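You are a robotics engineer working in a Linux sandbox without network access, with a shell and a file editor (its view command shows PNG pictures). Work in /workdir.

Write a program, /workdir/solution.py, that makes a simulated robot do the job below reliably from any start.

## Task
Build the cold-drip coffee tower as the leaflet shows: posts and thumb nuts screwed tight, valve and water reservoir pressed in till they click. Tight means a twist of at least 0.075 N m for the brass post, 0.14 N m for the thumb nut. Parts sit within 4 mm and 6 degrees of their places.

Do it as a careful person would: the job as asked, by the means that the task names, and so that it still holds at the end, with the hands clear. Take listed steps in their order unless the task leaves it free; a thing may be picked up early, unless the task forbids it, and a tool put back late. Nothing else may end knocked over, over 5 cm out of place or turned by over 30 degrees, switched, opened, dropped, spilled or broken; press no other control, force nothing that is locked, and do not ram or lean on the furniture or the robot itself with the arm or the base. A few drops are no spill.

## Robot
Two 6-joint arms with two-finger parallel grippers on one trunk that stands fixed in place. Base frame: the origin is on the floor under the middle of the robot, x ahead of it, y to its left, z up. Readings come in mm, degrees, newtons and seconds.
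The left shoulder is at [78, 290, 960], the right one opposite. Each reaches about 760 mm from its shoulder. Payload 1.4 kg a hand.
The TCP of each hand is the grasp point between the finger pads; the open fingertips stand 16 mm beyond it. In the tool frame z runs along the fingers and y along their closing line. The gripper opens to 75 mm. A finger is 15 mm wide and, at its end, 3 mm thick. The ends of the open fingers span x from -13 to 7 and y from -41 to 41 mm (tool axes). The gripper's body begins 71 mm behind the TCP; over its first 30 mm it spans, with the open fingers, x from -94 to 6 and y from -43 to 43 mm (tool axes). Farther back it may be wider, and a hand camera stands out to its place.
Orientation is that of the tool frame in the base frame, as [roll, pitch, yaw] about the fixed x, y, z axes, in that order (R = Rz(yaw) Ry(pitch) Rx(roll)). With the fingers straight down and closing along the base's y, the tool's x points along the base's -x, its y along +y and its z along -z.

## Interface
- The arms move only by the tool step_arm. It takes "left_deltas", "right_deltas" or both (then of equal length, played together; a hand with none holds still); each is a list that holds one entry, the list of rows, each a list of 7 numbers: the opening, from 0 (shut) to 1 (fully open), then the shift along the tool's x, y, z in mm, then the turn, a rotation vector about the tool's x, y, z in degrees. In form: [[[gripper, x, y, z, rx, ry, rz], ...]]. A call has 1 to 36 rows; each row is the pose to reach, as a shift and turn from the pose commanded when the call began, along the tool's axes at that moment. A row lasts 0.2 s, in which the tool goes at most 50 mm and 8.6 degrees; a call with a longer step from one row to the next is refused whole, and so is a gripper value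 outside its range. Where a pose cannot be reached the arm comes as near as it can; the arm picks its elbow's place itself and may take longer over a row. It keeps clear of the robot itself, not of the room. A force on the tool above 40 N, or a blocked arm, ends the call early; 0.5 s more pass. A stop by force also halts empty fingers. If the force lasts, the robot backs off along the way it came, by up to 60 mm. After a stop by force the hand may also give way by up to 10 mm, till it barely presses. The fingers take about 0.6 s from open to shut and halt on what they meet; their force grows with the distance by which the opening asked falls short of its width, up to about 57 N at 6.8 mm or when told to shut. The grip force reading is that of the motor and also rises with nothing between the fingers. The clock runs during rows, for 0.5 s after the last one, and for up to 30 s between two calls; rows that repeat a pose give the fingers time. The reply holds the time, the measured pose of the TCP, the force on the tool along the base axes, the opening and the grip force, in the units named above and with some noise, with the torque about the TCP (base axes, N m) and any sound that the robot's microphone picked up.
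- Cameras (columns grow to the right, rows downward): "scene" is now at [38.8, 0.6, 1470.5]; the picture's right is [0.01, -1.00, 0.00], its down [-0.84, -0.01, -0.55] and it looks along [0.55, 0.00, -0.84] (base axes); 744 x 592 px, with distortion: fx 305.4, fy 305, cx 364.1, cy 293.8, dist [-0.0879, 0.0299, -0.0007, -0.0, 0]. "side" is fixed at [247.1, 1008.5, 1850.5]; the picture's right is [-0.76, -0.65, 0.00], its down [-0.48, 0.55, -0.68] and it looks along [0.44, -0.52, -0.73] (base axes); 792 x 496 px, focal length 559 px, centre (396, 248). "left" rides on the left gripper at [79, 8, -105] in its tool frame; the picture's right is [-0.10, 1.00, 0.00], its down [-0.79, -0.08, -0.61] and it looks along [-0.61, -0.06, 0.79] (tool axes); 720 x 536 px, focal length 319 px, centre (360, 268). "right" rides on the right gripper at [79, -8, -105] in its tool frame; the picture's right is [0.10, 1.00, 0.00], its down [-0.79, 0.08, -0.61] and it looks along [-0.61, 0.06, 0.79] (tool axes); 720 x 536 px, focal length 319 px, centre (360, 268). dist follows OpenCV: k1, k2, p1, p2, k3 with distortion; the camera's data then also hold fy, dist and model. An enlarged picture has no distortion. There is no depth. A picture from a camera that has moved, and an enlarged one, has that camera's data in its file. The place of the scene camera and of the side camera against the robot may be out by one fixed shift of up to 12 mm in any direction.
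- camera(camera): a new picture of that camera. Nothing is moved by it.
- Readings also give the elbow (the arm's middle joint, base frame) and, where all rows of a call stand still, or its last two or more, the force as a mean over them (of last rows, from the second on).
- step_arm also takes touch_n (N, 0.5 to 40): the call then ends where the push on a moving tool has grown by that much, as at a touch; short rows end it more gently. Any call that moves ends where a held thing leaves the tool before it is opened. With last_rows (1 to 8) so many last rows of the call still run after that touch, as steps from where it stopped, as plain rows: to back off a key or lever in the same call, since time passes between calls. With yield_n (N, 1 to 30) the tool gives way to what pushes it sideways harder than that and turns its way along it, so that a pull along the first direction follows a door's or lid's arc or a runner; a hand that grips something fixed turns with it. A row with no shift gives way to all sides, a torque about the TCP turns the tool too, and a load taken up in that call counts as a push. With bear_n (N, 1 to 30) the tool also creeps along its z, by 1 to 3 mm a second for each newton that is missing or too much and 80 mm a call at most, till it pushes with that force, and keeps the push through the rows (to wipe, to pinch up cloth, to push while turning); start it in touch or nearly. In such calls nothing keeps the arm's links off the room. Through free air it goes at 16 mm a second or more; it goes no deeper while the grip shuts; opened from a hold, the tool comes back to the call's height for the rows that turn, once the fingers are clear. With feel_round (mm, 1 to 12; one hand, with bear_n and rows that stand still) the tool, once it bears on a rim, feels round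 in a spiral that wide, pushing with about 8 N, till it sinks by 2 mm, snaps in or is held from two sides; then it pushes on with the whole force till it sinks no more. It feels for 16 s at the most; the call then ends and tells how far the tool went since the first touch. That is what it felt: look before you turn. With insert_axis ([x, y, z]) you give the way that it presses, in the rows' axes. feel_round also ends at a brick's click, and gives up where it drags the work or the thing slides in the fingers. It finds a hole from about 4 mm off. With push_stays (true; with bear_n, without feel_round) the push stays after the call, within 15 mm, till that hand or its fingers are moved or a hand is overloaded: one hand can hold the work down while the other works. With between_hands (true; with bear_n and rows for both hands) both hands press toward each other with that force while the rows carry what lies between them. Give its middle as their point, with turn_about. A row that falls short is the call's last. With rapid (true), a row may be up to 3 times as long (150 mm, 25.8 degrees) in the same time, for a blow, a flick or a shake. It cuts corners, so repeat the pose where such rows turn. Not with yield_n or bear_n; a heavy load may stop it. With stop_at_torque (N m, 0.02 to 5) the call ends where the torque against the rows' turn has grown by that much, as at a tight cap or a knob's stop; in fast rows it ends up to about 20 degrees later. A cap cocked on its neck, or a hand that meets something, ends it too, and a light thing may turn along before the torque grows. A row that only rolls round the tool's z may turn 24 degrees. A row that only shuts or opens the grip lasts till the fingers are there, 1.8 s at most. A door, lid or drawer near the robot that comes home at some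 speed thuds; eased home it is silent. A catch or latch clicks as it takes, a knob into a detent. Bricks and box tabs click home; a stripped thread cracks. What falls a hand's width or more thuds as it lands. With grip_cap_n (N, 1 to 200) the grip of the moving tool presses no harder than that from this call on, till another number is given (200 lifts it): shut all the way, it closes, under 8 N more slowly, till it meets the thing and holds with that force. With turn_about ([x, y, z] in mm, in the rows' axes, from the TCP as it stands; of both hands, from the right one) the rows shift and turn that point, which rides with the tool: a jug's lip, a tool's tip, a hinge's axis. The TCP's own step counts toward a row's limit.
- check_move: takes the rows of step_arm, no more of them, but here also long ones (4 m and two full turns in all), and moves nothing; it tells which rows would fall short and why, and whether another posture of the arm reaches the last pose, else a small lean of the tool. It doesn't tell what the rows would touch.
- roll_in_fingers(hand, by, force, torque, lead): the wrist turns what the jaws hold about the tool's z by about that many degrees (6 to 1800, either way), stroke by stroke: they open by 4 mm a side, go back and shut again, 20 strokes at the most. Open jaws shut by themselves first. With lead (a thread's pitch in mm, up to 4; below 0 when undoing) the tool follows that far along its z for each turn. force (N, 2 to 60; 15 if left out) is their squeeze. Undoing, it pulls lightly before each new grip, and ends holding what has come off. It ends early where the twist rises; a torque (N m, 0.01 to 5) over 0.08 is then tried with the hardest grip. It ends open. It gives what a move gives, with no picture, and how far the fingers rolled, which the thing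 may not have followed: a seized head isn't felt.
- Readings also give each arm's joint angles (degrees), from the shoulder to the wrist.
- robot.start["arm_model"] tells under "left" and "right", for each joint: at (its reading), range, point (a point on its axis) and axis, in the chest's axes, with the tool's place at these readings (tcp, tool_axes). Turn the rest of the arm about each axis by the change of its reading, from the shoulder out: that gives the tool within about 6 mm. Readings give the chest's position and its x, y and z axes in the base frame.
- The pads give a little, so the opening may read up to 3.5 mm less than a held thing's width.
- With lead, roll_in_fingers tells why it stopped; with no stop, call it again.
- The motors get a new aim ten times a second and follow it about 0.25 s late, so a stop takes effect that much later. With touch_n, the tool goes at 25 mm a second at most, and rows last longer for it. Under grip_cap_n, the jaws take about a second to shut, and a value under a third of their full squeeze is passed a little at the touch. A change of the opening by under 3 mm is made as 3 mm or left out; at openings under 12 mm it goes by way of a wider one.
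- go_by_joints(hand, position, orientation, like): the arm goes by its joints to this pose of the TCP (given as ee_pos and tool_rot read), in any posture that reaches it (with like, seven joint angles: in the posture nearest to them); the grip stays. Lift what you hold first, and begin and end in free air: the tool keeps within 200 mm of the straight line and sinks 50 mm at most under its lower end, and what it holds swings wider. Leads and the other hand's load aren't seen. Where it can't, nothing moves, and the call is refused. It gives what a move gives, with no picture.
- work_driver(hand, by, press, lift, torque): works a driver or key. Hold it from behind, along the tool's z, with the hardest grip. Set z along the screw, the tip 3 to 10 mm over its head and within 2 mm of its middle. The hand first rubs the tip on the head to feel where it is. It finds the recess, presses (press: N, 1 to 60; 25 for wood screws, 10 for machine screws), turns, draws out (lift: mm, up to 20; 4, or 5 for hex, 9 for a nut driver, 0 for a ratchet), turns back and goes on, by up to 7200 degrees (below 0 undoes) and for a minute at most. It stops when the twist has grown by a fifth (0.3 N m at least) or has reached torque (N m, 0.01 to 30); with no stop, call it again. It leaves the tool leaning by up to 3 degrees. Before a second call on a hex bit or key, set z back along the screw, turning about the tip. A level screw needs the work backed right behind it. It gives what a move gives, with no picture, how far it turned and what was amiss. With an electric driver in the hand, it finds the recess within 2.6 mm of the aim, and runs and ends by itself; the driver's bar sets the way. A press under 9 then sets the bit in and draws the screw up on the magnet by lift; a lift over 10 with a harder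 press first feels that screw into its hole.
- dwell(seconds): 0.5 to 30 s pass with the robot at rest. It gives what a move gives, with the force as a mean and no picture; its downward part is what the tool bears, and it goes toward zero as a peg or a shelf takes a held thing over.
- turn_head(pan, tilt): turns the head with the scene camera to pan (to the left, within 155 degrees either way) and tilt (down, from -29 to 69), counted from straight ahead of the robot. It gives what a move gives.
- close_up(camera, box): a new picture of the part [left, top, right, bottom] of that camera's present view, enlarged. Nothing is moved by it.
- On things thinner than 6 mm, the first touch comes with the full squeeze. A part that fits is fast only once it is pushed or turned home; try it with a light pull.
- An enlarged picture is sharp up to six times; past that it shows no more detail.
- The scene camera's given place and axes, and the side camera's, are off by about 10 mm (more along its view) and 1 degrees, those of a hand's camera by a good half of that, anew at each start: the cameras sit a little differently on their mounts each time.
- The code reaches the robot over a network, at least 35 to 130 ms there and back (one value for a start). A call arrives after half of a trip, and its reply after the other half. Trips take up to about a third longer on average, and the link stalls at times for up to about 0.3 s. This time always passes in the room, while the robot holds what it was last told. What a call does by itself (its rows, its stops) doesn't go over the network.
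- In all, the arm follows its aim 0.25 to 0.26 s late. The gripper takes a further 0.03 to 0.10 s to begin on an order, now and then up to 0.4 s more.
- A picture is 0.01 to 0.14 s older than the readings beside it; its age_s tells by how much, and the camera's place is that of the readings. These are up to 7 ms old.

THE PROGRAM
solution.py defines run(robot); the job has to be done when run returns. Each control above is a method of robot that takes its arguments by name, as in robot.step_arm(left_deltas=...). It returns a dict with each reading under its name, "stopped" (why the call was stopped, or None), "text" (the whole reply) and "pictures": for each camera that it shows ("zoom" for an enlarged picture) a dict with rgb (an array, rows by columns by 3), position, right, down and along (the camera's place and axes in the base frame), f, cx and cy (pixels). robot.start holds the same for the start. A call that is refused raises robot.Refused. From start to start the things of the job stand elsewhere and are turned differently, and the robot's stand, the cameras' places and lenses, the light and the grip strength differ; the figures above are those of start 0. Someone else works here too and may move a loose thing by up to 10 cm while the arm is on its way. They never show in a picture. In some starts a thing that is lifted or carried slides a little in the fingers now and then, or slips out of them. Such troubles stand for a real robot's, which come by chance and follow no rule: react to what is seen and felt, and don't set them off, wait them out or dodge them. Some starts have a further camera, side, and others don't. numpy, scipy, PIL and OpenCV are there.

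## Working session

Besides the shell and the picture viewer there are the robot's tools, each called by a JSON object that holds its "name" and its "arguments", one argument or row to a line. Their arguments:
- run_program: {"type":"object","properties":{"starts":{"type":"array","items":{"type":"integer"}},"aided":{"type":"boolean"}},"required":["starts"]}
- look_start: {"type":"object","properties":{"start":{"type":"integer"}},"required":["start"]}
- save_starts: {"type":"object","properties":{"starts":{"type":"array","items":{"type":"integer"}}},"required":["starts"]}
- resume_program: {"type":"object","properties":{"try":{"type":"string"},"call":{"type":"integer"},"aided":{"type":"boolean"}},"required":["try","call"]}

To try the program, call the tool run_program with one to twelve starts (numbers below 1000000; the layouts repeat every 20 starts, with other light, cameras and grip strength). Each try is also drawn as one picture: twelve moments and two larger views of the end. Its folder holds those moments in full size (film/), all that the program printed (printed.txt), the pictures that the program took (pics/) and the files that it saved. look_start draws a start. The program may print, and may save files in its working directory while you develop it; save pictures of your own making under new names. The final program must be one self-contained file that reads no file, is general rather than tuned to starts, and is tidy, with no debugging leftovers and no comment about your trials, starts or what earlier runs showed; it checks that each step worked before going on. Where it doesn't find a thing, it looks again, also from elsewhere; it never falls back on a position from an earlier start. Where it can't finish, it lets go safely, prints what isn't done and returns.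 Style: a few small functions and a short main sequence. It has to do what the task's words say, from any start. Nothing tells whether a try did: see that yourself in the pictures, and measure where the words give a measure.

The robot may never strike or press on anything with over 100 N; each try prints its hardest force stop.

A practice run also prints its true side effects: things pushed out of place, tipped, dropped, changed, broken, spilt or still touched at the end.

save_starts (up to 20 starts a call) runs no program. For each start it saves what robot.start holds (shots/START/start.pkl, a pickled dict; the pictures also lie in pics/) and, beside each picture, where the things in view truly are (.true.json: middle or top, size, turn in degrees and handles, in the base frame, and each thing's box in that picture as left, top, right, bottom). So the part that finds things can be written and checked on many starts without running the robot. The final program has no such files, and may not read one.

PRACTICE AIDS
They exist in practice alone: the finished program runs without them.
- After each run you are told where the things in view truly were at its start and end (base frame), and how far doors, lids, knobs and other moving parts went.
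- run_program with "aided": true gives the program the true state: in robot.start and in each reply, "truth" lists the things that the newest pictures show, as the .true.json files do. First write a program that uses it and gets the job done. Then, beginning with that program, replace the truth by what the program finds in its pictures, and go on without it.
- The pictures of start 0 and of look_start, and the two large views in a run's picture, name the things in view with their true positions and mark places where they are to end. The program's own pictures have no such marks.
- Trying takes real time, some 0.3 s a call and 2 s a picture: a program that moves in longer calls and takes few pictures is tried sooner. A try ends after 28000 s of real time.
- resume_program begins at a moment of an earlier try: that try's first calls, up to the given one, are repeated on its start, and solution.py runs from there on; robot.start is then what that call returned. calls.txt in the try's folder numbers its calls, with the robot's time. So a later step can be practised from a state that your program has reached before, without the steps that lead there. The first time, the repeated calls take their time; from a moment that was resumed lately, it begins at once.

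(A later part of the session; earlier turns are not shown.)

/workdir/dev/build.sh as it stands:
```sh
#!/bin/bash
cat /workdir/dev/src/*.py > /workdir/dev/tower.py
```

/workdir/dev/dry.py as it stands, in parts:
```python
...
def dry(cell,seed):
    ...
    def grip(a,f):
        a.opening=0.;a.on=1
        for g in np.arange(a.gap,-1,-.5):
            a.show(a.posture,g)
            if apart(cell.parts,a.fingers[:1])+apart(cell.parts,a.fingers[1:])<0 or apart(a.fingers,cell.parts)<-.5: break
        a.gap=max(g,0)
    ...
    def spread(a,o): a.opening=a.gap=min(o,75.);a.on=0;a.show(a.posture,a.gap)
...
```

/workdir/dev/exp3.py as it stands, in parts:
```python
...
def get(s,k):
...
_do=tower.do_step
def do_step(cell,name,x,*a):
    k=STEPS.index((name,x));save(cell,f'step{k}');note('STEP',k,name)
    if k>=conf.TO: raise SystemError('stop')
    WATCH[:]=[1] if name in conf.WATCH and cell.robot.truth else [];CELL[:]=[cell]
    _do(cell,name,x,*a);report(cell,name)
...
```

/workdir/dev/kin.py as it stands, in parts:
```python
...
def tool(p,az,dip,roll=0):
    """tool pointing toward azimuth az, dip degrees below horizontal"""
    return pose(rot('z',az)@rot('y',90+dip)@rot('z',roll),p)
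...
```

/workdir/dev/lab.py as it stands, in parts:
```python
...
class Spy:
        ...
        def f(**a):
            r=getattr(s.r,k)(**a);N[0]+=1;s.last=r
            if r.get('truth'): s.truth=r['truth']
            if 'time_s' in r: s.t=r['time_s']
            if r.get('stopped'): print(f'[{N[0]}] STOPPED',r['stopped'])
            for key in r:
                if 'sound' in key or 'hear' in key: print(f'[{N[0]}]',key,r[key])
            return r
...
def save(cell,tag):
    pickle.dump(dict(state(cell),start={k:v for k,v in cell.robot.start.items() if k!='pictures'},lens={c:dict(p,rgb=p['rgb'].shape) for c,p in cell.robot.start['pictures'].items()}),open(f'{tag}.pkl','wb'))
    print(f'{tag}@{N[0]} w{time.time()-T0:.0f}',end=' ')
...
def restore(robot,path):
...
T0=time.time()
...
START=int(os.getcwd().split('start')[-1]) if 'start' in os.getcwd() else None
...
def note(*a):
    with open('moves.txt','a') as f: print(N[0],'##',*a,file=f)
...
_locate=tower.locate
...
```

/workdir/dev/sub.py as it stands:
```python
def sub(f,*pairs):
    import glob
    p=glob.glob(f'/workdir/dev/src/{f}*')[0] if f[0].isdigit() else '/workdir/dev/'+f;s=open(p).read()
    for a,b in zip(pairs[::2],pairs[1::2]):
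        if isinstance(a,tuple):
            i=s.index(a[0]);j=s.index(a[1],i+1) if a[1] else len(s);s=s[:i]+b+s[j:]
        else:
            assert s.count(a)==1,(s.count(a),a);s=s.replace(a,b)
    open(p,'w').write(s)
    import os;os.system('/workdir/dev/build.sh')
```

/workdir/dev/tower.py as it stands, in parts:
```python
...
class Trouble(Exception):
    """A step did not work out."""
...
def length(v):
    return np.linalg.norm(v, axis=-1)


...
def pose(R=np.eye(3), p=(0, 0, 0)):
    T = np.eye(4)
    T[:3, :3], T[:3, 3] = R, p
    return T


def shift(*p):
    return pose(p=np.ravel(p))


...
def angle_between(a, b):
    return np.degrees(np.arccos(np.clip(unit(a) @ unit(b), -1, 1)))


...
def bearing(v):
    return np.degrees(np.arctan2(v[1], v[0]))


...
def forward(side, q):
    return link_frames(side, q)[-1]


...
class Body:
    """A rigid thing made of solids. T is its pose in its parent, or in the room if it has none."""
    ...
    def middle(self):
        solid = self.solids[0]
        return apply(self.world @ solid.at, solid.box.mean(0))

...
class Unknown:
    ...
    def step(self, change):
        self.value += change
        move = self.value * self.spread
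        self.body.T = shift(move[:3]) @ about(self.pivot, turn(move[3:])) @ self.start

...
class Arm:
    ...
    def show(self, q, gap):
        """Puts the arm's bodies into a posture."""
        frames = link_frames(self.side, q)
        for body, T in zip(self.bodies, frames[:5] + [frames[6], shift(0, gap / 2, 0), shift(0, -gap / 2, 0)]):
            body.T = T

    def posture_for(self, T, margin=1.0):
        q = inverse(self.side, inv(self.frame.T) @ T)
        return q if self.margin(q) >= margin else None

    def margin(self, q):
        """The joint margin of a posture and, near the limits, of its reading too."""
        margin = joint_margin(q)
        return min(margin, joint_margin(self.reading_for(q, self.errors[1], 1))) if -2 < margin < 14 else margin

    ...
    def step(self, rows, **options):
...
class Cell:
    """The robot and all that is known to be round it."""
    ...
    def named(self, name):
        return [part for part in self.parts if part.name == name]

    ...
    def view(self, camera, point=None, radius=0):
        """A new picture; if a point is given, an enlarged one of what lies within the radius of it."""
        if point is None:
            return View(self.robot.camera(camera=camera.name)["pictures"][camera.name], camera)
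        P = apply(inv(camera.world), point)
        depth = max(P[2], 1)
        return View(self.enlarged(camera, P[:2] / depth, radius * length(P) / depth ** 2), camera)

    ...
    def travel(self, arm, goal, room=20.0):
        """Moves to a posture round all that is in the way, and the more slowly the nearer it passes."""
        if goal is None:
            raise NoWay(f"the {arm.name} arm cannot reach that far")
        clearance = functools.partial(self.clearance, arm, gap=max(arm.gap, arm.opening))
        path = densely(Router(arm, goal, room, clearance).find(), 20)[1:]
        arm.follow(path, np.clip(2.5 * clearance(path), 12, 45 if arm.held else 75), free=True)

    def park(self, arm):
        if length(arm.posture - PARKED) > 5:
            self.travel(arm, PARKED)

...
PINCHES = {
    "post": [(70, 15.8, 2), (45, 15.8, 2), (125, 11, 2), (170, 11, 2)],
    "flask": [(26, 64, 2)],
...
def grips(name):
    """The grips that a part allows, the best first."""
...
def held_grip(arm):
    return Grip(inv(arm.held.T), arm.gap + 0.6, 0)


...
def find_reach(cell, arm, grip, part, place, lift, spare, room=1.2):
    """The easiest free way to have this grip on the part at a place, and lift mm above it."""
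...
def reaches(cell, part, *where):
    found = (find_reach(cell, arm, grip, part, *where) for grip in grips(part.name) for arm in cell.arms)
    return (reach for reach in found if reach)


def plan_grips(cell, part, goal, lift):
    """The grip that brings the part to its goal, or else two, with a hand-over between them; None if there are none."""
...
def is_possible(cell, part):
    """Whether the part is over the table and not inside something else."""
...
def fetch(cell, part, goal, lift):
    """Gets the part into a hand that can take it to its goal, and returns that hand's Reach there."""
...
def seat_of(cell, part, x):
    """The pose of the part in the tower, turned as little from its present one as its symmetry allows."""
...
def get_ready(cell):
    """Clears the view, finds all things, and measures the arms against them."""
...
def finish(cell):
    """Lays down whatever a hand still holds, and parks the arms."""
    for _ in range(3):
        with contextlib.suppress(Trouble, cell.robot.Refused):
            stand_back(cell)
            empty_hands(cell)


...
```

View /tmp/a.jpg

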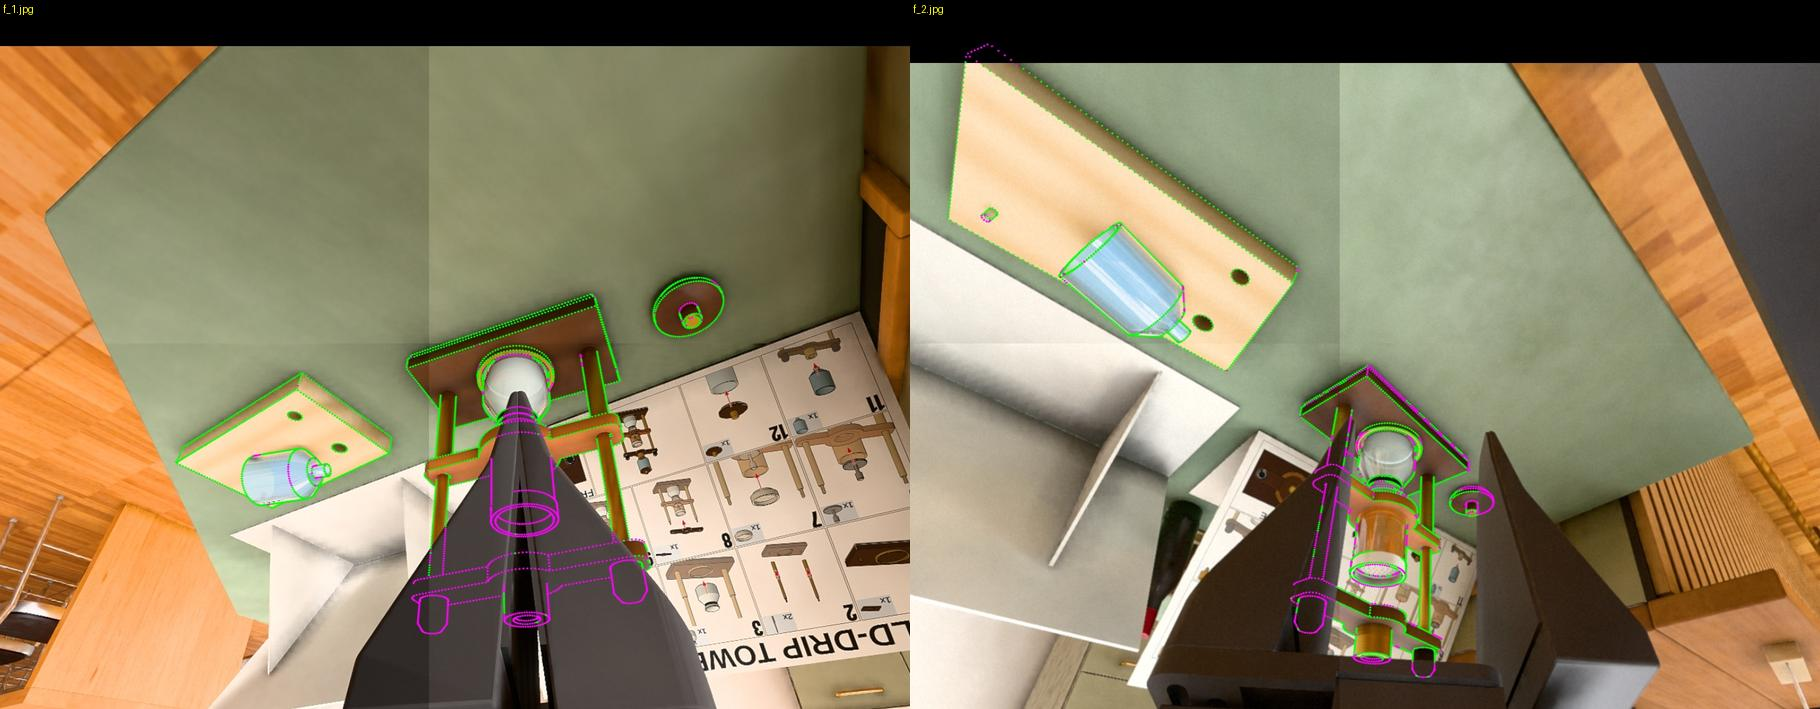

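```bash
cd /workdir/dev; export OMP_NUM_THREADS=1 OPENBLAS_NUM_THREADS=1; cat stub.py; cat > /tmp/e.py <<'E'
import sys;sys.path.insert(0,'.')
from sub import sub
sub('60','''    view.camera = Body("still", T=arm.camera.world)
''','''    view.camera, *view.blinds = (body.at(body.world) for body in [arm.camera] + arm.fingers)
''')
sub('30','''        self.levels = {}
''','''        self.levels, self.blinds = {}, []  # blinds: what stood before the camera, and has gone since
''','''        for other in others:
            if other is not body and len(rows):''','''        for other in others and others + view.blinds:
            if other is not body and len(rows):''')
E
python /tmp/e.py; cat > exp6.py <<'E'
"""practice only: lets each part fall on its way, runs the recovery, then throws the part away"""
from exp3 import *
import exp3
rng=np.random.default_rng(START+conf.SEED);DROP=[];OUT=[]
def survey(cell,view):
    c=restore(None,f'/workdir/dev/cells/{START}.pkl');N[0]=NN[0]
    cell.head.T=c.head.T
    for k in ('parts','missing','furniture','base','block'): setattr(cell,k,getattr(c,k))
NN=[0];_survey=survey
def survey2(cell,view): NN[0]=N[0];_survey(cell,view)
tower.survey=survey2
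_send=Arm.send
def send(a,Q,push=0.,openings=None):
    if DROP and a.held and any(f.name=='travel' for f in traceback.extract_stack()):
        k=min(DROP.pop(),len(Q)-1);Q=Q[:k+2]
        _send(a,Q,push,[0]*k+[min(a.gap+14,75)]*2);a.step([a.row()]*3);raise Trouble('dropped')
    return _send(a,Q,push,openings)
Arm.send=send
_find=tower.find_missing
def find_missing(cell,views,enough):
    miss=list(cell.missing)
    if not miss: return
    with contextlib.redirect_stdout(None): save(cell,f'case{N[0]}')
    pickle.dump(dict(miss=[(b.name,b.T) for b in miss],truth=TRUTH[:],views=[(cv2.imencode('.png',v.rgb)[1],v.f,v.centre,v.camera.world,[b.T for b in v.blinds]) for v in views]),open(f'views{N[0]}.pkl','wb'))
    t=time.process_time();S=[]
    def loc(*a): S.append(lab._locate(*a))
    tower.locate=loc;_find(cell,views,enough)
    for b,s in zip(miss,S):
        tr=[t for t in TRUTH if NAME.get(t['name'])==b.name and all(length(t['centre']-o.middle)>15 for o in cell.named(b.name) if o is not b)]
        note('FIND',b.name,len(views),'%.2f %.0fs'%(s,time.process_time()-t),b in cell.parts and f'{b.middle.round()} {angle_between(b.T[:3,2],UP):.0f}','true',[(t['centre'],t['tilt']) for t in tr])
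tower.find_missing=find_missing;TRUTH=[]
_pan=Cell.panorama
def pan(cell,camera,pts):
    if camera is cell.head: cell.view(cell.head);TRUTH[:]=cell.robot.truth or []
    return _pan(cell,camera,pts)
Cell.panorama=pan
def mount(cell,part,x):
    seat=SEATS[part.name]._replace(rest=14) if part.name=='filter' else SEATS[part.name]
    arm=fetch(cell,part,shift(0,0,seat.rest)@seat_of(cell,part,x),seat.gates[0]+20).arm
    if DROP: cell.travel(arm,arm.posture_for(shift(0,0,seat.gates[0]+20)@find_reach(cell,arm,held_grip(arm),part,shift(0,0,seat.rest)@seat_of(cell,part,x),seat.gates[0]+20,RELEASE,-3).tool))
    cell.park(arm);q=PARKED.copy();q[0]=-110;cell.travel(arm,q);arm.held=None;cell.parts.remove(part);arm.spread(75)
tower.mount=mount;tower.ATTEMPTS=7
@guarded
def run(robot):
    cell=Cell(robot);tower.print=lambda *a:None
    with contextlib.redirect_stdout(None):
        get_ready(cell)
        for k,(name,x) in enumerate(STEPS):
            if time.time()-T0>conf.LIMIT: break
            note('STEP',k,name);DROP[:]=[int(rng.integers(1,5))]*(name in conf.DROPS or rng.random()<conf.CHANCE);d=bool(DROP);n=N[0]
            try: exp3._do(cell,name,x);r=cell.attempt
            except Trouble: r='FAIL';tower.finish(cell)
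            except Exception: r='CRASH';note(traceback.format_exc())
            if d or r: OUT.append(f'{name[:3]}@{n}:{r}')
            cell.missing.clear()
    print(*OUT)
_choose=tower.choose;GONE={}
def choose(cell,name,x):
    if any(b.name==name for b in cell.missing):
        if cell.attempt>1: cell.missing.clear();GONE[name,x]=1
        raise Trouble('missing')
    if (name,x) in GONE: raise Trouble('gone')
    if cell.attempt==0: CUR[:]=[_choose(cell,name,x)]
    return CUR[0] if CUR and CUR[0].name==name else _choose(cell,name,x)
CUR=[];tower.choose=choose
E
echo 'FROM=None;TO=99;WATCH=[];SEED=0;LIMIT=3600;DROPS=("post","nut","valve","reservoir");CHANCE=0.5' > conf.py; sed 's/exp3/exp6/' stub.py > ../solution.py; cat > t66.py <<'E'
from dry import *
import cProfile,pstats
cell=restore(None,'cells/27.pkl');W=dry(cell,1);tower.screw=lambda *a:None
print(PARKED,[a.margin(np.r_[-110,PARKED[1:]]) for a in cell.arms],[forward(a.side,np.r_[-110,PARKED[1:]])[:3,3] for a in cell.arms])
part=choose(cell,'post',-75);tower.choose=lambda *a:part;tower.ATTEMPTS=4
for yaw in range(0,360,45):
    part.parent=None;part.T=cell.block.T@shift(30,0,32)@pose(rot('z',yaw)@rot('y',90))@shift(0,0,-85)
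    if not is_possible(cell,part): print(yaw,'imp');continue
    t=time.time();tower.print=lambda s:print(s[22:60],end=' ')
    try: tower.do_step(cell,'post',-75)
    except Trouble as e: print('FAIL')
    print(yaw,time.time()-t)
    for a in cell.arms: a.held=None;a.posture=PARKED;a.opening=a.gap=75.;a.push=0;a.show(PARKED,75)
E
timeout 500 python t66.py
```

```text
import sys
sys.path.insert(0,'/workdir/dev')
from exp3 import run
[-60. -20.  70.  60.  90.   0.] [np.float64(24.0), np.float64(24.0)] [array([ -39.04,  572.12, 1287.99]), array([ -39.04, -572.12, 1287.99])]
 the post had to be laid better first. 0 58.05213499069214
 the post had to be laid better first.  the post had to be laid better first.  the post had to be laid better first.  the post had to be laid better first. FAIL
45 41.70714592933655
 the post had to be laid better first.  the post had to be laid better first.  the post had to be laid better first.  the post had to be laid better first. FAIL
90 36.14976239204407
135 imp
 the post had to be laid better first.  the post had to be laid better first.  the post had to be laid better first.  the post had to be laid better first. FAIL
180 62.90394568443298
 the post had to be laid better first. 225 50.351337909698486
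270 4.0726306438446045
315 imp
```

```bash
cd /workdir/dev; export OMP_NUM_THREADS=1 OPENBLAS_NUM_THREADS=1; cat > t66.py <<'E'
from dry import *
cell=restore(None,f'cells/{sys.argv[1]}.pkl');W=dry(cell,1);tower.screw=lambda *a:None
part=choose(cell,'post',-75);goal=shift(0,0,4)@seat_of(cell,part,-75)
G=lambda r:f"{r.arm.name[0]}{r.grip.tool[2,3]:.0f}/{angle_between(r.grip.tool[:3,2],UP)-90:.0f}{'u' if r.grip.tool[2,0]>0 else ''}"
print(len(grips('post')),'ends',*[G(r) for r in reaches(cell,part,goal,31,8)])
for yaw in range(0,360,45):
    part.parent=None;part.T=cell.block.T@shift(30,0,32)@pose(rot('z',yaw)@rot('y',90))@shift(0,0,-85)
    if not is_possible(cell,part): continue
    t=time.time();S=list(reaches(cell,part,part.world,35,14));P=plan_grips(cell,part,goal,31)
    print(round(bearing(part.T[:,2])),part.middle.round(),*map(G,S),'=>',P and list(map(G,P)),round(time.time()-t))
E
python t66.py 27 > /tmp/o1 & python t66.py 38; wait; cat /tmp/o1
```

```text
90 ends l71/30 r71/30 l71/20 r71/20 l71/38u l70/10 l71/30u l46/30 r46/30 l46/20 l46/38u l126/45 l126/38 l126/30 r126/30 l126/45u l126/20 r126/20 l126/38u l127/52u l125/10 r125/10 l126/30u l127/60u l125/0 r125/0 l171/45 l126/20u l127/75u l171/38 l172/52 l125/10u r124/-15 l171/30 r171/30 l172/60 l171/45u l171/20 r171/20 l171/38u l172/52u l170/10 r170/10 l171/30u l172/60u l170/0 r170/0 l171/20u l170/10u r169/-15
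-87 [ 503. -267.  772.] => None 7
-42 [ 521. -258.  772.] => None 6
3 [ 528. -238.  772.] r169/-30 => ['r169/-30', 'l71/30u'] 7
93 [ 500. -213.  772.] => None 9
138 [ 481. -222.  772.] => None 8
-177 [ 474. -241.  772.] l171/38 l171/30 l171/45u r171/45u l171/20 l171/38u r171/38u l172/52u r172/52u l170/10 l171/30u r171/30u l172/60u r172/60u l171/20u r171/20u l172/75u r170/10u r170/0u => ['l171/30'] 5
90 ends l71/30 l71/20 l71/38u l70/10 l71/30u l46/30 l46/20 l46/38u l126/45 l126/38 l126/30 l126/45u l126/20 l126/38u l127/52u l125/10 l126/30u l127/60u l125/0 l171/45 l126/20u l127/75u l171/38 l172/52 l125/10u l171/30 l172/60 l171/45u l171/20 l171/38u l172/52u l170/10 l171/30u l172/60u l170/0 l171/20u l170/10u
-74 [640. -90. 772.] => None 6
-29 [656. -77. 772.] => None 5
16 [658. -56. 772.] => None 4
106 [625. -38. 772.] => None 7
151 [609. -51. 772.] => None 8
-164 [607. -72. 772.] l171/30 l171/45u r171/45u l171/20 l171/38u r171/38u l172/52u r172/52u l171/30u r171/30u l171/20u r171/20u => ['l171/30'] 4
```

```bash
cd /workdir/dev; export OMP_NUM_THREADS=1 OPENBLAS_NUM_THREADS=1; python - <<'E'
from sub import sub
sub('50','(125, 11, 2), (170, 11, 2)],','(125, 11, 2), (170, 11, 2), (80, 15.8, 11), (30, 15.8, 11), (150, 11, 11)],')
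sub('t66.py',"print(len(grips('post')),'ends',*[G(r) for r in reaches(cell,part,goal,31,8)])\n",'',"*map(G,S),","len(S),[len(list(reaches(cell,part,part.world,35,14,r))) for r in (-.5,-2,-3.5) if not S],")
E
python t66.py 27 > /tmp/o1 & python t66.py 38; wait; cat /tmp/o1
```

```text
-87 [ 503. -267.  772.] 4 [] => ['r154/20'] 8
-42 [ 521. -258.  772.] 0 [2, 2, 2] => None 20
3 [ 528. -238.  772.] 1 [] => ['r169/-30', 'l70/10'] 12
93 [ 500. -213.  772.] 1 [] => ['r77/-15', 'l126/45'] 16
138 [ 481. -222.  772.] 3 [] => ['r156/30'] 9
-177 [ 474. -241.  772.] 23 [] => ['l171/30'] 6
-74 [640. -90. 772.] 0 [0, 3, 3] => None 21
-29 [656. -77. 772.] 0 [0, 0, 1] => None 19
16 [658. -56. 772.] 0 [1, 1, 1] => None 16
106 [625. -38. 772.] 0 [0, 0, 1] => None 26
151 [609. -51. 772.] 0 [5, 6, 13] => None 26
-164 [607. -72. 772.] 17 [] => ['l171/30'] 5
```

```bash
cd /workdir/dev; python - <<'E'
from sub import sub
sub('50','(80, 15.8, 11), (30, 15.8, 11), (150, 11, 11)],','(80, 15.8, 11), (40, 15.8, 13), (150, 11, 12)],')
E
cat > conf.py <<'E'
import os
FROM=None;TO=99;WATCH=[];SEED=0;LIMIT=3300;CHANCE=0
DROPS=("post","flask","wide shelf","chamber","nut","valve","reservoir") if os.getcwd()[-2:] in ('20','22','25','27') else ("chamber","filter","spreader","narrow shelf","nut","valve","reservoir","cover")
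E
mkdir -p /tmp/x_start20; cd /tmp/x_start20; python -c "
import sys;sys.path.insert(0,'/workdir');import solution"
```

```text
(no output)
```

{"name": "run_program", "arguments": {
  "starts": [20,22,25,27,29,30,34,38],
  "aided": true
}}

```text
start 20: the program ran to its end; ended at 1281 s after 703 calls; force stops 0; side effects: dt nut0 on the floor; dt nut1 on the floor; dt shelf low on the floor; dt shelf top on the floor; dt cup on the floor; dt filter on the floor; picture: runs/036_start20/film.png
truly, at the start (base frame, mm): drip tower base middle [637.0, 41.0, 755.0], turned -98.0 degrees; wide-holed shelf middle [512.0, 39.0, 746.0], turned -98.0 degrees; narrow-holed shelf middle [362.0, -55.0, 746.0], turned 62.0 degrees; coffee flask middle [407.0, 155.0, 777.0], turned -158.0 degrees; amber brewing chamber middle [454.0, 301.0, 773.0], turned 19.0 degrees; steel filter middle [440.0, -137.0, 759.0], turned -101.0 degrees; drip spreader middle [621.0, 204.0, 749.0], turned -122.0 degrees; reservoir cover middle [595.0, 350.0, 754.0], turned 116.0 degrees; brass post middle [564.0, -237.0, 876.0], turned -105.0 degrees; thumb nut middle [495.0, -208.0, 776.0], turned -105.0 degrees; brass post middle [548.0, -299.0, 876.0], turned -105.0 degrees; thumb nut middle [478.0, -271.0, 776.0], turned -105.0 degrees; drip valve middle [516.0, -126.0, 766.0], turned -105.0 degrees; water reservoir middle [454.0, 116.0, 769.0], turned 154.0 degrees; parts block middle [536.0, -208.0, 757.0], turned -105.0 degrees
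truly, at the end (base frame, mm): drip tower base middle [637.0, 41.0, 755.0], turned -98.0 degrees; wide-holed shelf middle [148.0, -290.0, 6.0], turned -136.0 degrees; narrow-holed shelf middle [18.0, 741.0, 6.0], turned 133.0 degrees; coffee flask middle [-7403.0, -5449.0, -59966.0], turned -7.0 degrees; steel filter middle [-238.0, 682.0, 13.0], turned 1.0 degrees; drip spreader middle [-9369.0, -5040.0, -60009.0], turned -6.0 degrees; reservoir cover middle [42.0, -350.0, 109.0], turned -129.0 degrees; brass post middle [697.0, -20.0, 748.0], turned -14.0 degrees; thumb nut middle [760.0, -172.0, 11.0], turned -126.0 degrees; brass post middle [548.0, -299.0, 876.0], turned -104.0 degrees; thumb nut middle [285.0, 408.0, 11.0], turned -109.0 degrees; drip valve middle [-28.0, 717.0, 16.0], turned 63.0 degrees; water reservoir middle [-10349.0, -4843.0, -59973.0], turned 151.0 degrees
pos@50:FAIL pos@112:FAIL fla@161:1 wid@203:2 cha@281:2 nut@435:1 nut@493:2 val@573:1 res@616:1

start 22: the program ran to its end; ended at 1454 s after 757 calls; force stops 0; side effects: dt nut0 on the floor; dt nut1 on the floor; dt shelf low on the floor; dt shelf top on the floor; dt cup on the floor; dt filter on the floor; picture: runs/036_start22/film.png
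truly, at the start (base frame, mm): drip tower base middle [567.0, 45.0, 755.0], turned -98.0 degrees; wide-holed shelf middle [446.0, 66.0, 746.0], turned -97.0 degrees; narrow-holed shelf middle [296.0, 58.0, 746.0], turned 80.0 degrees; coffee flask middle [466.0, 217.0, 777.0], turned -178.0 degrees; amber brewing chamber middle [484.0, 344.0, 773.0], turned 90.0 degrees; steel filter middle [397.0, -104.0, 759.0], turned 132.0 degrees; drip spreader middle [612.0, 222.0, 749.0], turned -13.0 degrees; reservoir cover middle [399.0, 333.0, 754.0], turned 178.0 degrees; brass post middle [548.0, -242.0, 876.0], turned -98.0 degrees; thumb nut middle [475.0, -221.0, 776.0], turned -98.0 degrees; brass post middle [538.0, -306.0, 876.0], turned -98.0 degrees; thumb nut middle [466.0, -286.0, 776.0], turned -98.0 degrees; drip valve middle [361.0, 12.0, 756.0], turned -9.0 degrees; water reservoir middle [347.0, 122.0, 768.0], turned 163.0 degrees; parts block middle [516.0, -217.0, 757.0], turned -98.0 degrees; leaflet middle [762.0, 159.0, 873.0], turned -97.0 degrees
truly, at the end (base frame, mm): drip tower base middle [567.0, 45.0, 755.0], turned -98.0 degrees; wide-holed shelf middle [-159.0, -842.0, 6.0], turned -132.0 degrees; narrow-holed shelf middle [103.0, 552.0, 6.0], turned -3.0 degrees; coffee flask middle [-7145.0, -5853.0, -59968.0], turned 108.0 degrees; amber brewing chamber middle [-423.0, 1362.0, 31.0], turned -119.0 degrees; steel filter middle [-175.0, 1035.0, 19.0], turned -150.0 degrees; drip spreader middle [-127.0, 818.0, 9.0], turned 108.0 degrees; reservoir cover middle [399.0, 333.0, 754.0], turned 178.0 degrees; brass post middle [621.0, 9.0, 748.0], turned 172.0 degrees; thumb nut middle [-402.0, 59.0, 11.0], turned -47.0 degrees; brass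 post middle [539.0, -306.0, 876.0], turned -98.0 degrees; thumb nut middle [593.0, -479.0, 11.0], turned 26.0 degrees; drip valve middle [309.0, 19.0, 764.0], turned 154.0 degrees; water reservoir middle [346.0, 122.0, 768.0], turned 163.0 degrees; menu stand middle [428.0, 640.0, 1006.0], turned -106.0 degrees
truly, parts that move: till key seven slides from 0 (shut) to 4 (open) mm: -0 at the start, -0 to -0 on the way, -0 at the end
pos@49:FAIL pos@113:FAIL fla@162:1 wid@233:1 cha@293:1 nut@432:1 nut@507:FAIL val@645:FAIL

start 25: the program ran to its end; ended at 743 s after 213 calls; force stops 0; side effects: dt post0 is still touched; picture: runs/036_start25/film.png
truly, at the start (base frame, mm): drip tower base middle [589.0, 80.0, 755.0], turned -85.0 degrees; wide-holed shelf middle [472.0, 92.0, 746.0], turned -91.0 degrees; narrow-holed shelf middle [339.0, -44.0, 746.0], turned 80.0 degrees; coffee flask middle [483.0, 391.0, 777.0], turned 88.0 degrees; amber brewing chamber middle [393.0, 361.0, 773.0], turned 83.0 degrees; steel filter middle [445.0, -35.0, 759.0], turned -92.0 degrees; drip spreader middle [521.0, 273.0, 749.0], turned 178.0 degrees; reservoir cover middle [448.0, 234.0, 754.0], turned 179.0 degrees; brass post middle [584.0, -168.0, 876.0], turned -91.0 degrees; thumb nut middle [510.0, -156.0, 776.0], turned -91.0 degrees; brass post middle [583.0, -233.0, 876.0], turned -91.0 degrees; thumb nut middle [508.0, -221.0, 776.0], turned -91.0 degrees; drip valve middle [645.0, -85.0, 756.0], turned 55.0 degrees; water reservoir middle [346.0, 165.0, 769.0], turned 142.0 degrees; menu stand middle [386.0, 664.0, 1006.0], turned -99.0 degrees; parts block middle [550.0, -147.0, 757.0], turned -91.0 degrees
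truly, at the end (base frame, mm): drip tower base middle [589.0, 80.0, 755.0], turned -85.0 degrees; wide-holed shelf middle [472.0, 92.0, 746.0], turned -91.0 degrees; narrow-holed shelf middle [339.0, -44.0, 746.0], turned 80.0 degrees; coffee flask middle [483.0, 391.0, 777.0], turned 88.0 degrees; amber brewing chamber middle [393.0, 361.0, 773.0], turned 83.0 degrees; steel filter middle [445.0, -35.0, 759.0], turned -92.0 degrees; drip spreader middle [521.0, 273.0, 749.0], turned 178.0 degrees; reservoir cover middle [448.0, 234.0, 754.0], turned 179.0 degrees; brass post middle [620.0, -12.0, 852.0], turned -29.0 degrees; thumb nut middle [510.0, -156.0, 776.0], turned -91.0 degrees; brass post middle [583.0, -233.0, 876.0], turned -91.0 degrees; thumb nut middle [508.0, -221.0, 776.0], turned -91.0 degrees; drip valve middle [643.0, -81.0, 756.0], turned 147.0 degrees; water reservoir middle [346.0, 165.0, 769.0], turned 142.0 degrees; parts block middle [550.0, -147.0, 757.0], turned -91.0 degrees; leaflet middle [766.0, -228.0, 873.0], turned 89.0 degrees
pos@49:FAIL pos@137:FAIL

start 27: the program ran to its end; ended at 604 s after 205 calls; force stops 0; side effects: dt post1 on the floor; picture: runs/036_start27/film.png
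truly, at the start (base frame, mm): drip tower base middle [562.0, 250.0, 755.0], turned -80.0 degrees; wide-holed shelf middle [442.0, 248.0, 746.0], turned -81.0 degrees; narrow-holed shelf middle [342.0, 159.0, 746.0], turned -84.0 degrees; coffee flask middle [424.0, 461.0, 777.0], turned 89.0 degrees; amber brewing chamber middle [539.0, 411.0, 773.0], turned -128.0 degrees; steel filter middle [393.0, 3.0, 759.0], turned 11.0 degrees; drip spreader middle [296.0, 314.0, 749.0], turned 162.0 degrees; reservoir cover middle [308.0, 417.0, 754.0], turned 97.0 degrees; brass post middle [665.0, -41.0, 876.0], turned -73.0 degrees; thumb nut middle [591.0, -53.0, 776.0], turned -73.0 degrees; brass post middle [684.0, -103.0, 876.0], turned -73.0 degrees; thumb nut middle [609.0, -116.0, 776.0], turned -73.0 degrees; drip valve middle [501.0, 19.0, 756.0], turned -12.0 degrees; water reservoir middle [629.0, 42.0, 792.0], turned -73.0 degrees; menu stand middle [233.0, 722.0, 1006.0], turned -85.0 degrees; leaflet middle [717.0, 393.0, 873.0], turned -77.0 degrees
truly, at the end (base frame, mm): drip tower base middle [562.0, 250.0, 755.0], turned -80.0 degrees; wide-holed shelf middle [442.0, 248.0, 746.0], turned -81.0 degrees; narrow-holed shelf middle [342.0, 159.0, 746.0], turned -84.0 degrees; coffee flask middle [424.0, 461.0, 777.0], turned 89.0 degrees; amber brewing chamber middle [539.0, 411.0, 773.0], turned -128.0 degrees; steel filter middle [393.0, 3.0, 759.0], turned 11.0 degrees; drip spreader middle [296.0, 314.0, 749.0], turned 162.0 degrees; reservoir cover middle [308.0, 417.0, 754.0], turned 97.0 degrees; brass post middle [679.0, -66.0, 874.0], turned -78.0 degrees; thumb nut middle [590.0, -53.0, 776.0], turned -73.0 degrees; brass post middle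 [-23.0, 585.0, 8.0], turned -166.0 degrees; thumb nut middle [609.0, -116.0, 776.0], turned -73.0 degrees; drip valve middle [501.0, 19.0, 756.0], turned -12.0 degrees; water reservoir middle [629.0, 42.0, 792.0], turned -73.0 degrees
pos@50:FAIL pos@150:1

start 29: the program ran to its end; ended at 1220 s after 717 calls; force stops 0; side effects: dt post0 on the floor; dt nut0 on the floor; dt post1 on the floor; dt nut1 on the floor; dt shelf low on the floor; dt shelf top on the floor; picture: runs/036_start29/film.png
truly, at the start (base frame, mm): drip tower base middle [619.0, -89.0, 755.0], turned -93.0 degrees; wide-holed shelf middle [504.0, -72.0, 746.0], turned -89.0 degrees; narrow-holed shelf middle [417.0, -65.0, 746.0], turned -94.0 degrees; coffee flask middle [441.0, 114.0, 777.0], turned -158.0 degrees; amber brewing chamber middle [531.0, 219.0, 773.0], turned 77.0 degrees; steel filter middle [473.0, -241.0, 759.0], turned -154.0 degrees; drip spreader middle [667.0, 90.0, 749.0], turned -176.0 degrees; reservoir cover middle [544.0, 109.0, 754.0], turned 130.0 degrees; brass post middle [630.0, -344.0, 876.0], turned -87.0 degrees; thumb nut middle [555.0, -338.0, 776.0], turned -87.0 degrees; brass post middle [634.0, -409.0, 876.0], turned -87.0 degrees; thumb nut middle [558.0, -403.0, 776.0], turned -87.0 degrees; drip valve middle [550.0, -253.0, 766.0], turned -87.0 degrees; water reservoir middle [346.0, -238.0, 769.0], turned -105.0 degrees; menu stand middle [426.0, 495.0, 1006.0], turned -100.0 degrees
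truly, at the end (base frame, mm): drip tower base middle [619.0, -89.0, 755.0], turned -93.0 degrees; wide-holed shelf middle [138.0, 691.0, 6.0], turned -85.0 degrees; narrow-holed shelf middle [86.0, 602.0, 14.0], turned -167.0 degrees; coffee flask middle [-6411.0, -6767.0, -59966.0], turned 44.0 degrees; amber brewing chamber middle [-516.0, -1179.0, 31.0], turned 101.0 degrees; steel filter middle [-95.0, -670.0, 19.0], turned 54.0 degrees; drip spreader middle [-8414.0, -6715.0, -59991.0], turned 40.0 degrees; reservoir cover middle [-35.0, -586.0, 18.0], turned -138.0 degrees; brass post middle [56.0, -464.0, 8.0], turned 163.0 degrees; thumb nut middle [194.0, -215.0, 11.0], turned -104.0 degrees; brass post middle [-163.0, -952.0, 8.0], turned 175.0 degrees; thumb nut middle [486.0, -171.0, 11.0], turned 51.0 degrees; drip valve middle [48.0, -589.0, 16.0], turned 116.0 degrees; water reservoir middle [-30.0, -654.0, 29.0], turned 179.0 degrees; menu stand middle [426.0, 495.0, 1006.0], turned -100.0 degrees
truly, parts that move: till key seven slides from 0 (shut) to 4 (open) mm: -0 at the start, -0 to -0 on the way, -0 at the end; till espresso key slides from 0 (shut) to 4 (open) mm: -0 at the start, -0 to -0 on the way, -0 at the end
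cha@152:1 fil@216:1 spr@254:2 nar@328:1 nut@386:FAIL nut@503:FAIL val@578:1 res@615:1 cov@653:1

start 30: the program ran to its end; ended at 906 s after 588 calls; force stops 0; side effects: dt post0 on the floor; dt nut0 on the floor; dt post1 on the floor; dt nut1 on the floor; dt shelf low on the floor; dt shelf top on the floor; picture: runs/036_start30/film.png
truly, at the start (base frame, mm): drip tower base middle [640.0, -126.0, 755.0], turned -103.0 degrees; wide-holed shelf middle [502.0, -95.0, 746.0], turned -87.0 degrees; narrow-holed shelf middle [391.0, -98.0, 746.0], turned 80.0 degrees; coffee flask middle [698.0, 104.0, 777.0], turned -93.0 degrees; amber brewing chamber middle [576.0, 163.0, 773.0], turned 67.0 degrees; steel filter middle [431.0, -290.0, 759.0], turned -96.0 degrees; drip spreader middle [485.0, 62.0, 749.0], turned 157.0 degrees; reservoir cover middle [408.0, 124.0, 754.0], turned 0.0 degrees; brass post middle [573.0, -420.0, 876.0], turned -92.0 degrees; thumb nut middle [499.0, -407.0, 776.0], turned -92.0 degrees; brass post middle [571.0, -484.0, 876.0], turned -92.0 degrees; thumb nut middle [496.0, -472.0, 776.0], turned -92.0 degrees; drip valve middle [362.0, -293.0, 756.0], turned 31.0 degrees; water reservoir middle [513.0, -235.0, 769.0], turned -99.0 degrees; parts block middle [539.0, -398.0, 757.0], turned -92.0 degrees; menu stand middle [507.0, 449.0, 1006.0], turned -108.0 degrees
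truly, at the end (base frame, mm): drip tower base middle [640.0, -126.0, 755.0], turned -103.0 degrees; wide-holed shelf middle [-90.0, 696.0, 35.0], turned -70.0 degrees; narrow-holed shelf middle [-34.0, 370.0, 6.0], turned -38.0 degrees; coffee flask middle [-7301.0, -5756.0, -59966.0], turned 110.0 degrees; amber brewing chamber middle [-80.0, -789.0, 26.0], turned 143.0 degrees; steel filter middle [-265.0, -901.0, 19.0], turned -174.0 degrees; drip spreader middle [-271.0, -812.0, 9.0], turned -93.0 degrees; reservoir cover middle [-225.0, -585.0, 64.0], turned -141.0 degrees; brass post middle [45.0, -436.0, 8.0], turned 145.0 degrees; thumb nut middle [-1535.0, -482.0, 11.0], turned -138.0 degrees; brass post middle [-41.0, -725.0, 8.0], turned -6.0 degrees; thumb nut middle [-742.0, -785.0, 11.0], turned -98.0 degrees; drip valve middle [-1270.0, 792.0, 16.0], turned -47.0 degrees; water reservoir middle [-98.0, -660.0, 29.0], turned -13.0 degrees
truly, parts that move: till key seven slides from 0 (shut) to 4 (open) mm: -0 at the start, -0 to -0 on the way, -0 at the end
fla@94:1 cha@185:1 fil@227:1 spr@266:1 nar@308:1 nut@370:1 nut@409:1 val@460:1 res@504:1 cov@544:1

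start 34: the program ran to its end; ended at 1136 s after 843 calls; force stops 0; side effects: dt post0 on the floor; dt nut0 on the floor; dt post1 on the floor; dt shelf low on the floor; dt shelf top on the floor; dt cup on the floor; picture: runs/036_start34/film.png
truly, at the start (base frame, mm): drip tower base middle [624.0, 144.0, 755.0], turned -130.0 degrees; wide-holed shelf middle [519.0, 207.0, 746.0], turned -119.0 degrees; narrow-holed shelf middle [426.0, 254.0, 746.0], turned -129.0 degrees; coffee flask middle [526.0, 454.0, 777.0], turned 150.0 degrees; amber brewing chamber middle [649.0, 440.0, 773.0], turned 149.0 degrees; steel filter middle [296.0, 147.0, 759.0], turned -131.0 degrees; drip spreader middle [779.0, 343.0, 749.0], turned 48.0 degrees; reservoir cover middle [569.0, 361.0, 754.0], turned -33.0 degrees; brass post middle [426.0, -76.0, 876.0], turned -130.0 degrees; thumb nut middle [375.0, -20.0, 776.0], turned -130.0 degrees; brass post middle [384.0, -126.0, 876.0], turned -130.0 degrees; thumb nut middle [333.0, -70.0, 776.0], turned -130.0 degrees; drip valve middle [389.0, 48.0, 765.0], turned 126.0 degrees; water reservoir middle [331.0, 276.0, 769.0], turned 157.0 degrees; parts block middle [412.0, -38.0, 757.0], turned -130.0 degrees; leaflet middle [538.0, -229.0, 873.0], turned 51.0 degrees
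truly, at the end (base frame, mm): 
cha@169:1 fil@215:1 spr@261:3 nar@348:1 nut@417:1 nut@480:FAIL val@607:FAIL res@729:1 cov@774:1

start 38: the program ran to its end; ended at 1126 s after 719 calls; force stops 0; side effects: dt post0 on the floor; dt nut0 on the floor; dt post1 on the floor; dt nut1 on the floor; dt shelf low on the floor; dt shelf top on the floor; picture: runs/036_start38/film.png
truly, at the start (base frame, mm): drip tower base middle [525.0, 89.0, 755.0], turned -97.0 degrees; wide-holed shelf middle [411.0, 45.0, 746.0], turned -89.0 degrees; narrow-holed shelf middle [308.0, 55.0, 746.0], turned 76.0 degrees; coffee flask middle [380.0, 205.0, 777.0], turned -165.0 degrees; amber brewing chamber middle [273.0, 302.0, 773.0], turned -41.0 degrees; steel filter middle [327.0, -149.0, 759.0], turned 5.0 degrees; drip spreader middle [417.0, 319.0, 749.0], turned 149.0 degrees; reservoir cover middle [538.0, 258.0, 754.0], turned -15.0 degrees; brass post middle [538.0, -231.0, 876.0], turned -86.0 degrees; thumb nut middle [463.0, -227.0, 776.0], turned -85.0 degrees; brass post middle [543.0, -296.0, 876.0], turned -86.0 degrees; thumb nut middle [468.0, -291.0, 776.0], turned -86.0 degrees; drip valve middle [524.0, -57.0, 756.0], turned 81.0 degrees; water reservoir middle [521.0, -142.0, 792.0], turned -86.0 degrees; parts block middle [502.0, -214.0, 757.0], turned -86.0 degrees; menu stand middle [305.0, 614.0, 1006.0], turned -97.0 degrees
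truly, at the end (base frame, mm): 
truly, parts that move: till key seven slides from 0 (shut) to 4 (open) mm: -0 at the start, -0 to -0 on the way, -0 at the end
cha@150:1 fil@228:1 spr@271:1 nar@313:1 nut@373:1 nut@430:2 val@511:FAIL res@623:1 cov@679:1
```

```bash
cd /workdir/dev; cat > rp.sh <<'E'
# rp.sh run_start from to : FIND/TROUBLE/PLAN lines
awk -v a=${2:-0} -v b=${3:-99999} '$1>=a && $1<=b' ../runs/$1/moves.txt | grep "## \(FIND\|TROUBLE\|PLAN\)" | grep -v "gone\|TROUBLE missing\|slipped out\|could not be mou\|laid better" | sed -E "s/## //; s/ \['.*'\]$//; s/TROUBLE/!/; s/\.0,/,/g; s/\.0\]/]/g; s/[][(),']//g; s/  +/ /g; s/\. / /g; s/ the / /g" | cut -c1-130 | paste -sd'|'
E
for a in "20 50 160" "22 49 161" "22 507 760" "25 49 213" "27 50 205" "29 386 577" "34 480 728" "38 511 622"; do set -- $a; echo "== $1: $(bash rp.sh 036_start$1 $2 $3)"; done
```

```text
== 20: 57 PLAN post 0.1s right 6 15.8 71 20|67 ! dropped|77 FIND post 1 0.89 56s 685 -19 748 90 true 697 -20 748 90|77 PLAN post 6.4s None|84 PLAN post 6.1s None|91 PLAN post 5.7s None|98 PLAN post 6.0s None|105 PLAN post 6.3s None|112 PLAN post 6.3s None|119 PLAN post 6.8s None|126 PLAN post 7.0s None|133 PLAN post 6.8s None|140 PLAN post 6.6s None|147 PLAN post 7.0s None|154 PLAN post 6.6s None
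== 22: 56 PLAN post 0.1s right 4 15.8 71 30|68 ! dropped|78 FIND post 1 0.65 60s 629 7 748 90 true 621 9 748 90|78 PLAN post 10.6s None|85 PLAN post 9.7s None|92 PLAN post 10.8s None|99 PLAN post 10.7s None|106 PLAN post 11.0s None|113 PLAN post 10.3s None|120 PLAN post 11.6s None|127 PLAN post 11.0s None|134 PLAN post 9.9s None|141 PLAN post 10.3s None|148 PLAN post 10.4s None|155 PLAN post 10.7s None
== 22: 515 PLAN nut 0.1s right 3 21.8 19 45|525 ! dropped|534 FIND nut 1 0.58 1s False true -402 59 11 90 593 -479 11 90|546 FIND nut 3 0.60 70s 678 145 773 67 true -402 59 11 90 593 -479 11 90|546 PLAN nut 0.1s left 7 21.8 19 38|552 ! nut is not where it was expected|561 PLAN nut 0.4s left 11 21.8 19 38|571 ! left hand did not get its grip|581 PLAN nut 1.0s left 19 21.8 19 38|589 ! left hand did not get its grip|598 PLAN nut 0.9s left 25 21.8 18 30|606 ! left hand did not get its grip|616 PLAN nut 14.1s left 11 21.8 21 60 right 26 23 12 0|625 ! left hand did not get its grip|634 PLAN nut 10.6s left 14 21.8 21 75 right 26 23 12 0|643 ! left hand did not get its grip|652 PLAN valve 0.4s right 10 32 41 30|664 ! dropped|674 FIND valve 1 0.73 2s 312 18 764 0 true 309 19 764 180|674 PLAN valve 0.0s left 4 32 42 45|680 ! valve is not where it was expected|689 PLAN valve 0.1s left 6 32 42 45|695 ! valve is not where it was expected|704 PLAN valve 0.3s left 7 32 42 45|710 ! valve is not where it was expected|719 PLAN valve 0.8s left 13 32 42 38|725 ! valve is not where it was expected|734 PLAN valve 1.2s left 19 32 49 45|740 ! valve is not where it was expected|749 PLAN valve 1.0s left 17 32 42 38|755 ! valve is not where it was expected
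== 25: 56 PLAN post 0.1s left 6 15.8 71 30|69 ! dropped|77 PLAN post 5.4s None|81 ! post is not where it was expected|81 ! there is no place to put post down|89 PLAN post 5.3s None|93 ! post is not where it was expected|93 ! there is no place to put post down|98 ! post is not where it was expected|98 ! there is no place to put post down|106 PLAN post 5.2s None|108 ! there is no place to put post down|116 PLAN post 5.7s None|118 ! there is no place to put post down|126 PLAN post 5.7s None|128 ! there is no place to put post down|131 ! there is no place to put post down|134 ! there is no place to put post down|137 ! there is no place to put post down|145 PLAN post 5.6s None|149 ! post is not where it was expected|149 ! there is no place to put post down|157 PLAN post 5.1s None|161 ! there is no place to put post down|169 PLAN post 6.0s None|171 ! there is no place to put post down|174 ! there is no place to put post down|182 PLAN post 5.5s None|184 ! there is no place to put post down|192 PLAN post 5.0s None|194 ! there is no place to put post down|202 PLAN post 5.5s None|204 ! there is no place to put post down|207 ! there is no place to put post down|210 ! there is no place to put post down|213 ! there is no place to put post down
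== 27: 57 PLAN post 0.1s left 5 15.8 71 30|70 ! dropped|78 FIND chamber 1 0.21 16s False true 539 411 773 0|84 FIND chamber 2 0.48 100s 543 410 773 2 true 539 411 773 0|84 PLAN post 2.6s None|88 ! post is not where it was expected|88 ! there is no place to put post down|96 FIND chamber 1 0.20 16s False true 539 411 773 0|102 FIND chamber 2 0.45 98s 542 410 773 2 true 539 411 773 0|102 PLAN post 2.5s None|106 ! there is no place to put post down|109 ! there is no place to put post down|117 FIND chamber 1 0.21 17s False true 539 411 773 0|123 FIND chamber 2 0.45 100s 639 226 810 75 true 539 411 773 0|123 PLAN post 2.9s None|125 ! there is no place to put post down|133 PLAN post 2.8s None|135 ! there is no place to put post down|143 PLAN post 2.6s None|145 ! there is no place to put post down|148 ! left arm was stopped: stopped in row 1 left hand: held thing left tool; commanded pose is now measured one|157 FIND chamber 1 0.75 1s 542 410 773 0 true 539 411 773 0|157 PLAN post 0.1s right 6 15.8 71 30|170 ! dropped|179 FIND post 1 0.53 58s False true 680 -66 874 15 527 -92 763 101|191 FIND post 3 0.62 478s 500 -96 759 100 true 680 -66 874 15 527 -92 763 101|191 PLAN post 0.5s left 12 15.8 71 38
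== 29: 394 PLAN nut 21.9s None|406 PLAN nut 0.1s left 6 21.8 18 30|408 ! dropped|417 FIND nut 1 0.45 11s False true 194 -215 11 90|429 FIND nut 3 0.61 66s 733 12 773 48 true 194 -215 11 90|429 PLAN nut 18.8s None|437 ! left hand did not get its grip|446 PLAN nut 24.1s None|455 ! left hand did not get its grip|464 PLAN nut 24.9s None|468 ! nut has been moved|477 FIND nut 1 0.59 1s False true 194 -215 11 90|489 FIND nut 3 0.60 75s 752 232 751 90 true 194 -215 11 90|489 PLAN nut 4.4s None|496 PLAN nut 4.4s None|503 PLAN nut 4.0s None|510 PLAN nut 0.0s right 3 21.8 19 45|522 ! dropped|531 FIND nut 1 0.43 10s False true 194 -215 11 90 486 -171 11 90|543 FIND nut 3 0.56 73s 736 12 771 44 true 194 -215 11 90 486 -171 11 90|543 PLAN nut 4.1s None|550 PLAN nut 3.9s None|557 PLAN nut 3.8s None|564 PLAN nut 4.0s None|571 PLAN nut 3.8s None
== 34: 491 PLAN nut 0.0s left 3 21.8 19 45|504 ! dropped|517 FIND nut 1 0.45 20s False true -37 303 12 158 396 -71 776 0|517 FIND valve 1 0.84 20s 358 82 756 90 true 363 70 756 90|529 FIND nut 3 0.65 47s 751 158 783 143 true -37 303 12 158 396 -71 776 0|529 PLAN nut 3.7s None|535 ! nut is not where it was expected|547 FIND nut 1 0.45 9s False true -37 303 12 158 396 -71 776 0|559 FIND nut 3 0.58 70s 800 249 765 48 true -37 303 12 158 396 -71 776 0|559 PLAN nut 3.9s None|565 ! nut is not where it was expected|577 PLAN nut 3.6s None|587 PLAN nut 3.6s None|597 PLAN nut 3.7s None|607 PLAN nut 3.7s None|617 PLAN valve 0.2s right 10 32 39 10|630 ! dropped|643 FIND valve 1 0.70 2s 353 120 764 1 true 364 71 789 90|643 PLAN valve 0.1s left 5 32 42 38|648 ! valve is not where it was expected|659 PLAN valve 0.2s left 8 32 42 45|664 ! valve is not where it was expected|675 PLAN valve 0.8s left 18 32 42 38|680 ! valve is not where it was expected|691 PLAN valve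 0.6s left 13 32 42 45|696 ! valve is not where it was expected|707 PLAN valve 1.3s left 23 32 49 45|712 ! valve is not where it was expected|723 PLAN valve 1.4s left 25 32 48 30|728 ! valve is not where it was expected
== 38: 519 PLAN valve 2.7s right 45 26 35 0|530 ! dropped|540 FIND valve 1 0.71 2s 520 -78 764 1 true 526 -61 787 90|540 PLAN valve 0.0s left 2 32 42 45|546 ! valve is not where it was expected|555 PLAN valve 0.3s left 8 32 43 52|561 ! valve is not where it was expected|570 PLAN valve 0.6s left 11 32 42 45|576 ! valve is not where it was expected|585 PLAN valve 1.1s right 15 32 42 38|591 ! valve is not where it was expected|600 PLAN valve 1.7s left 19 32 49 45|606 ! valve is not where it was expected|615 PLAN valve 1.5s left 18 32 43 52|621 ! valve is not where it was expected
```

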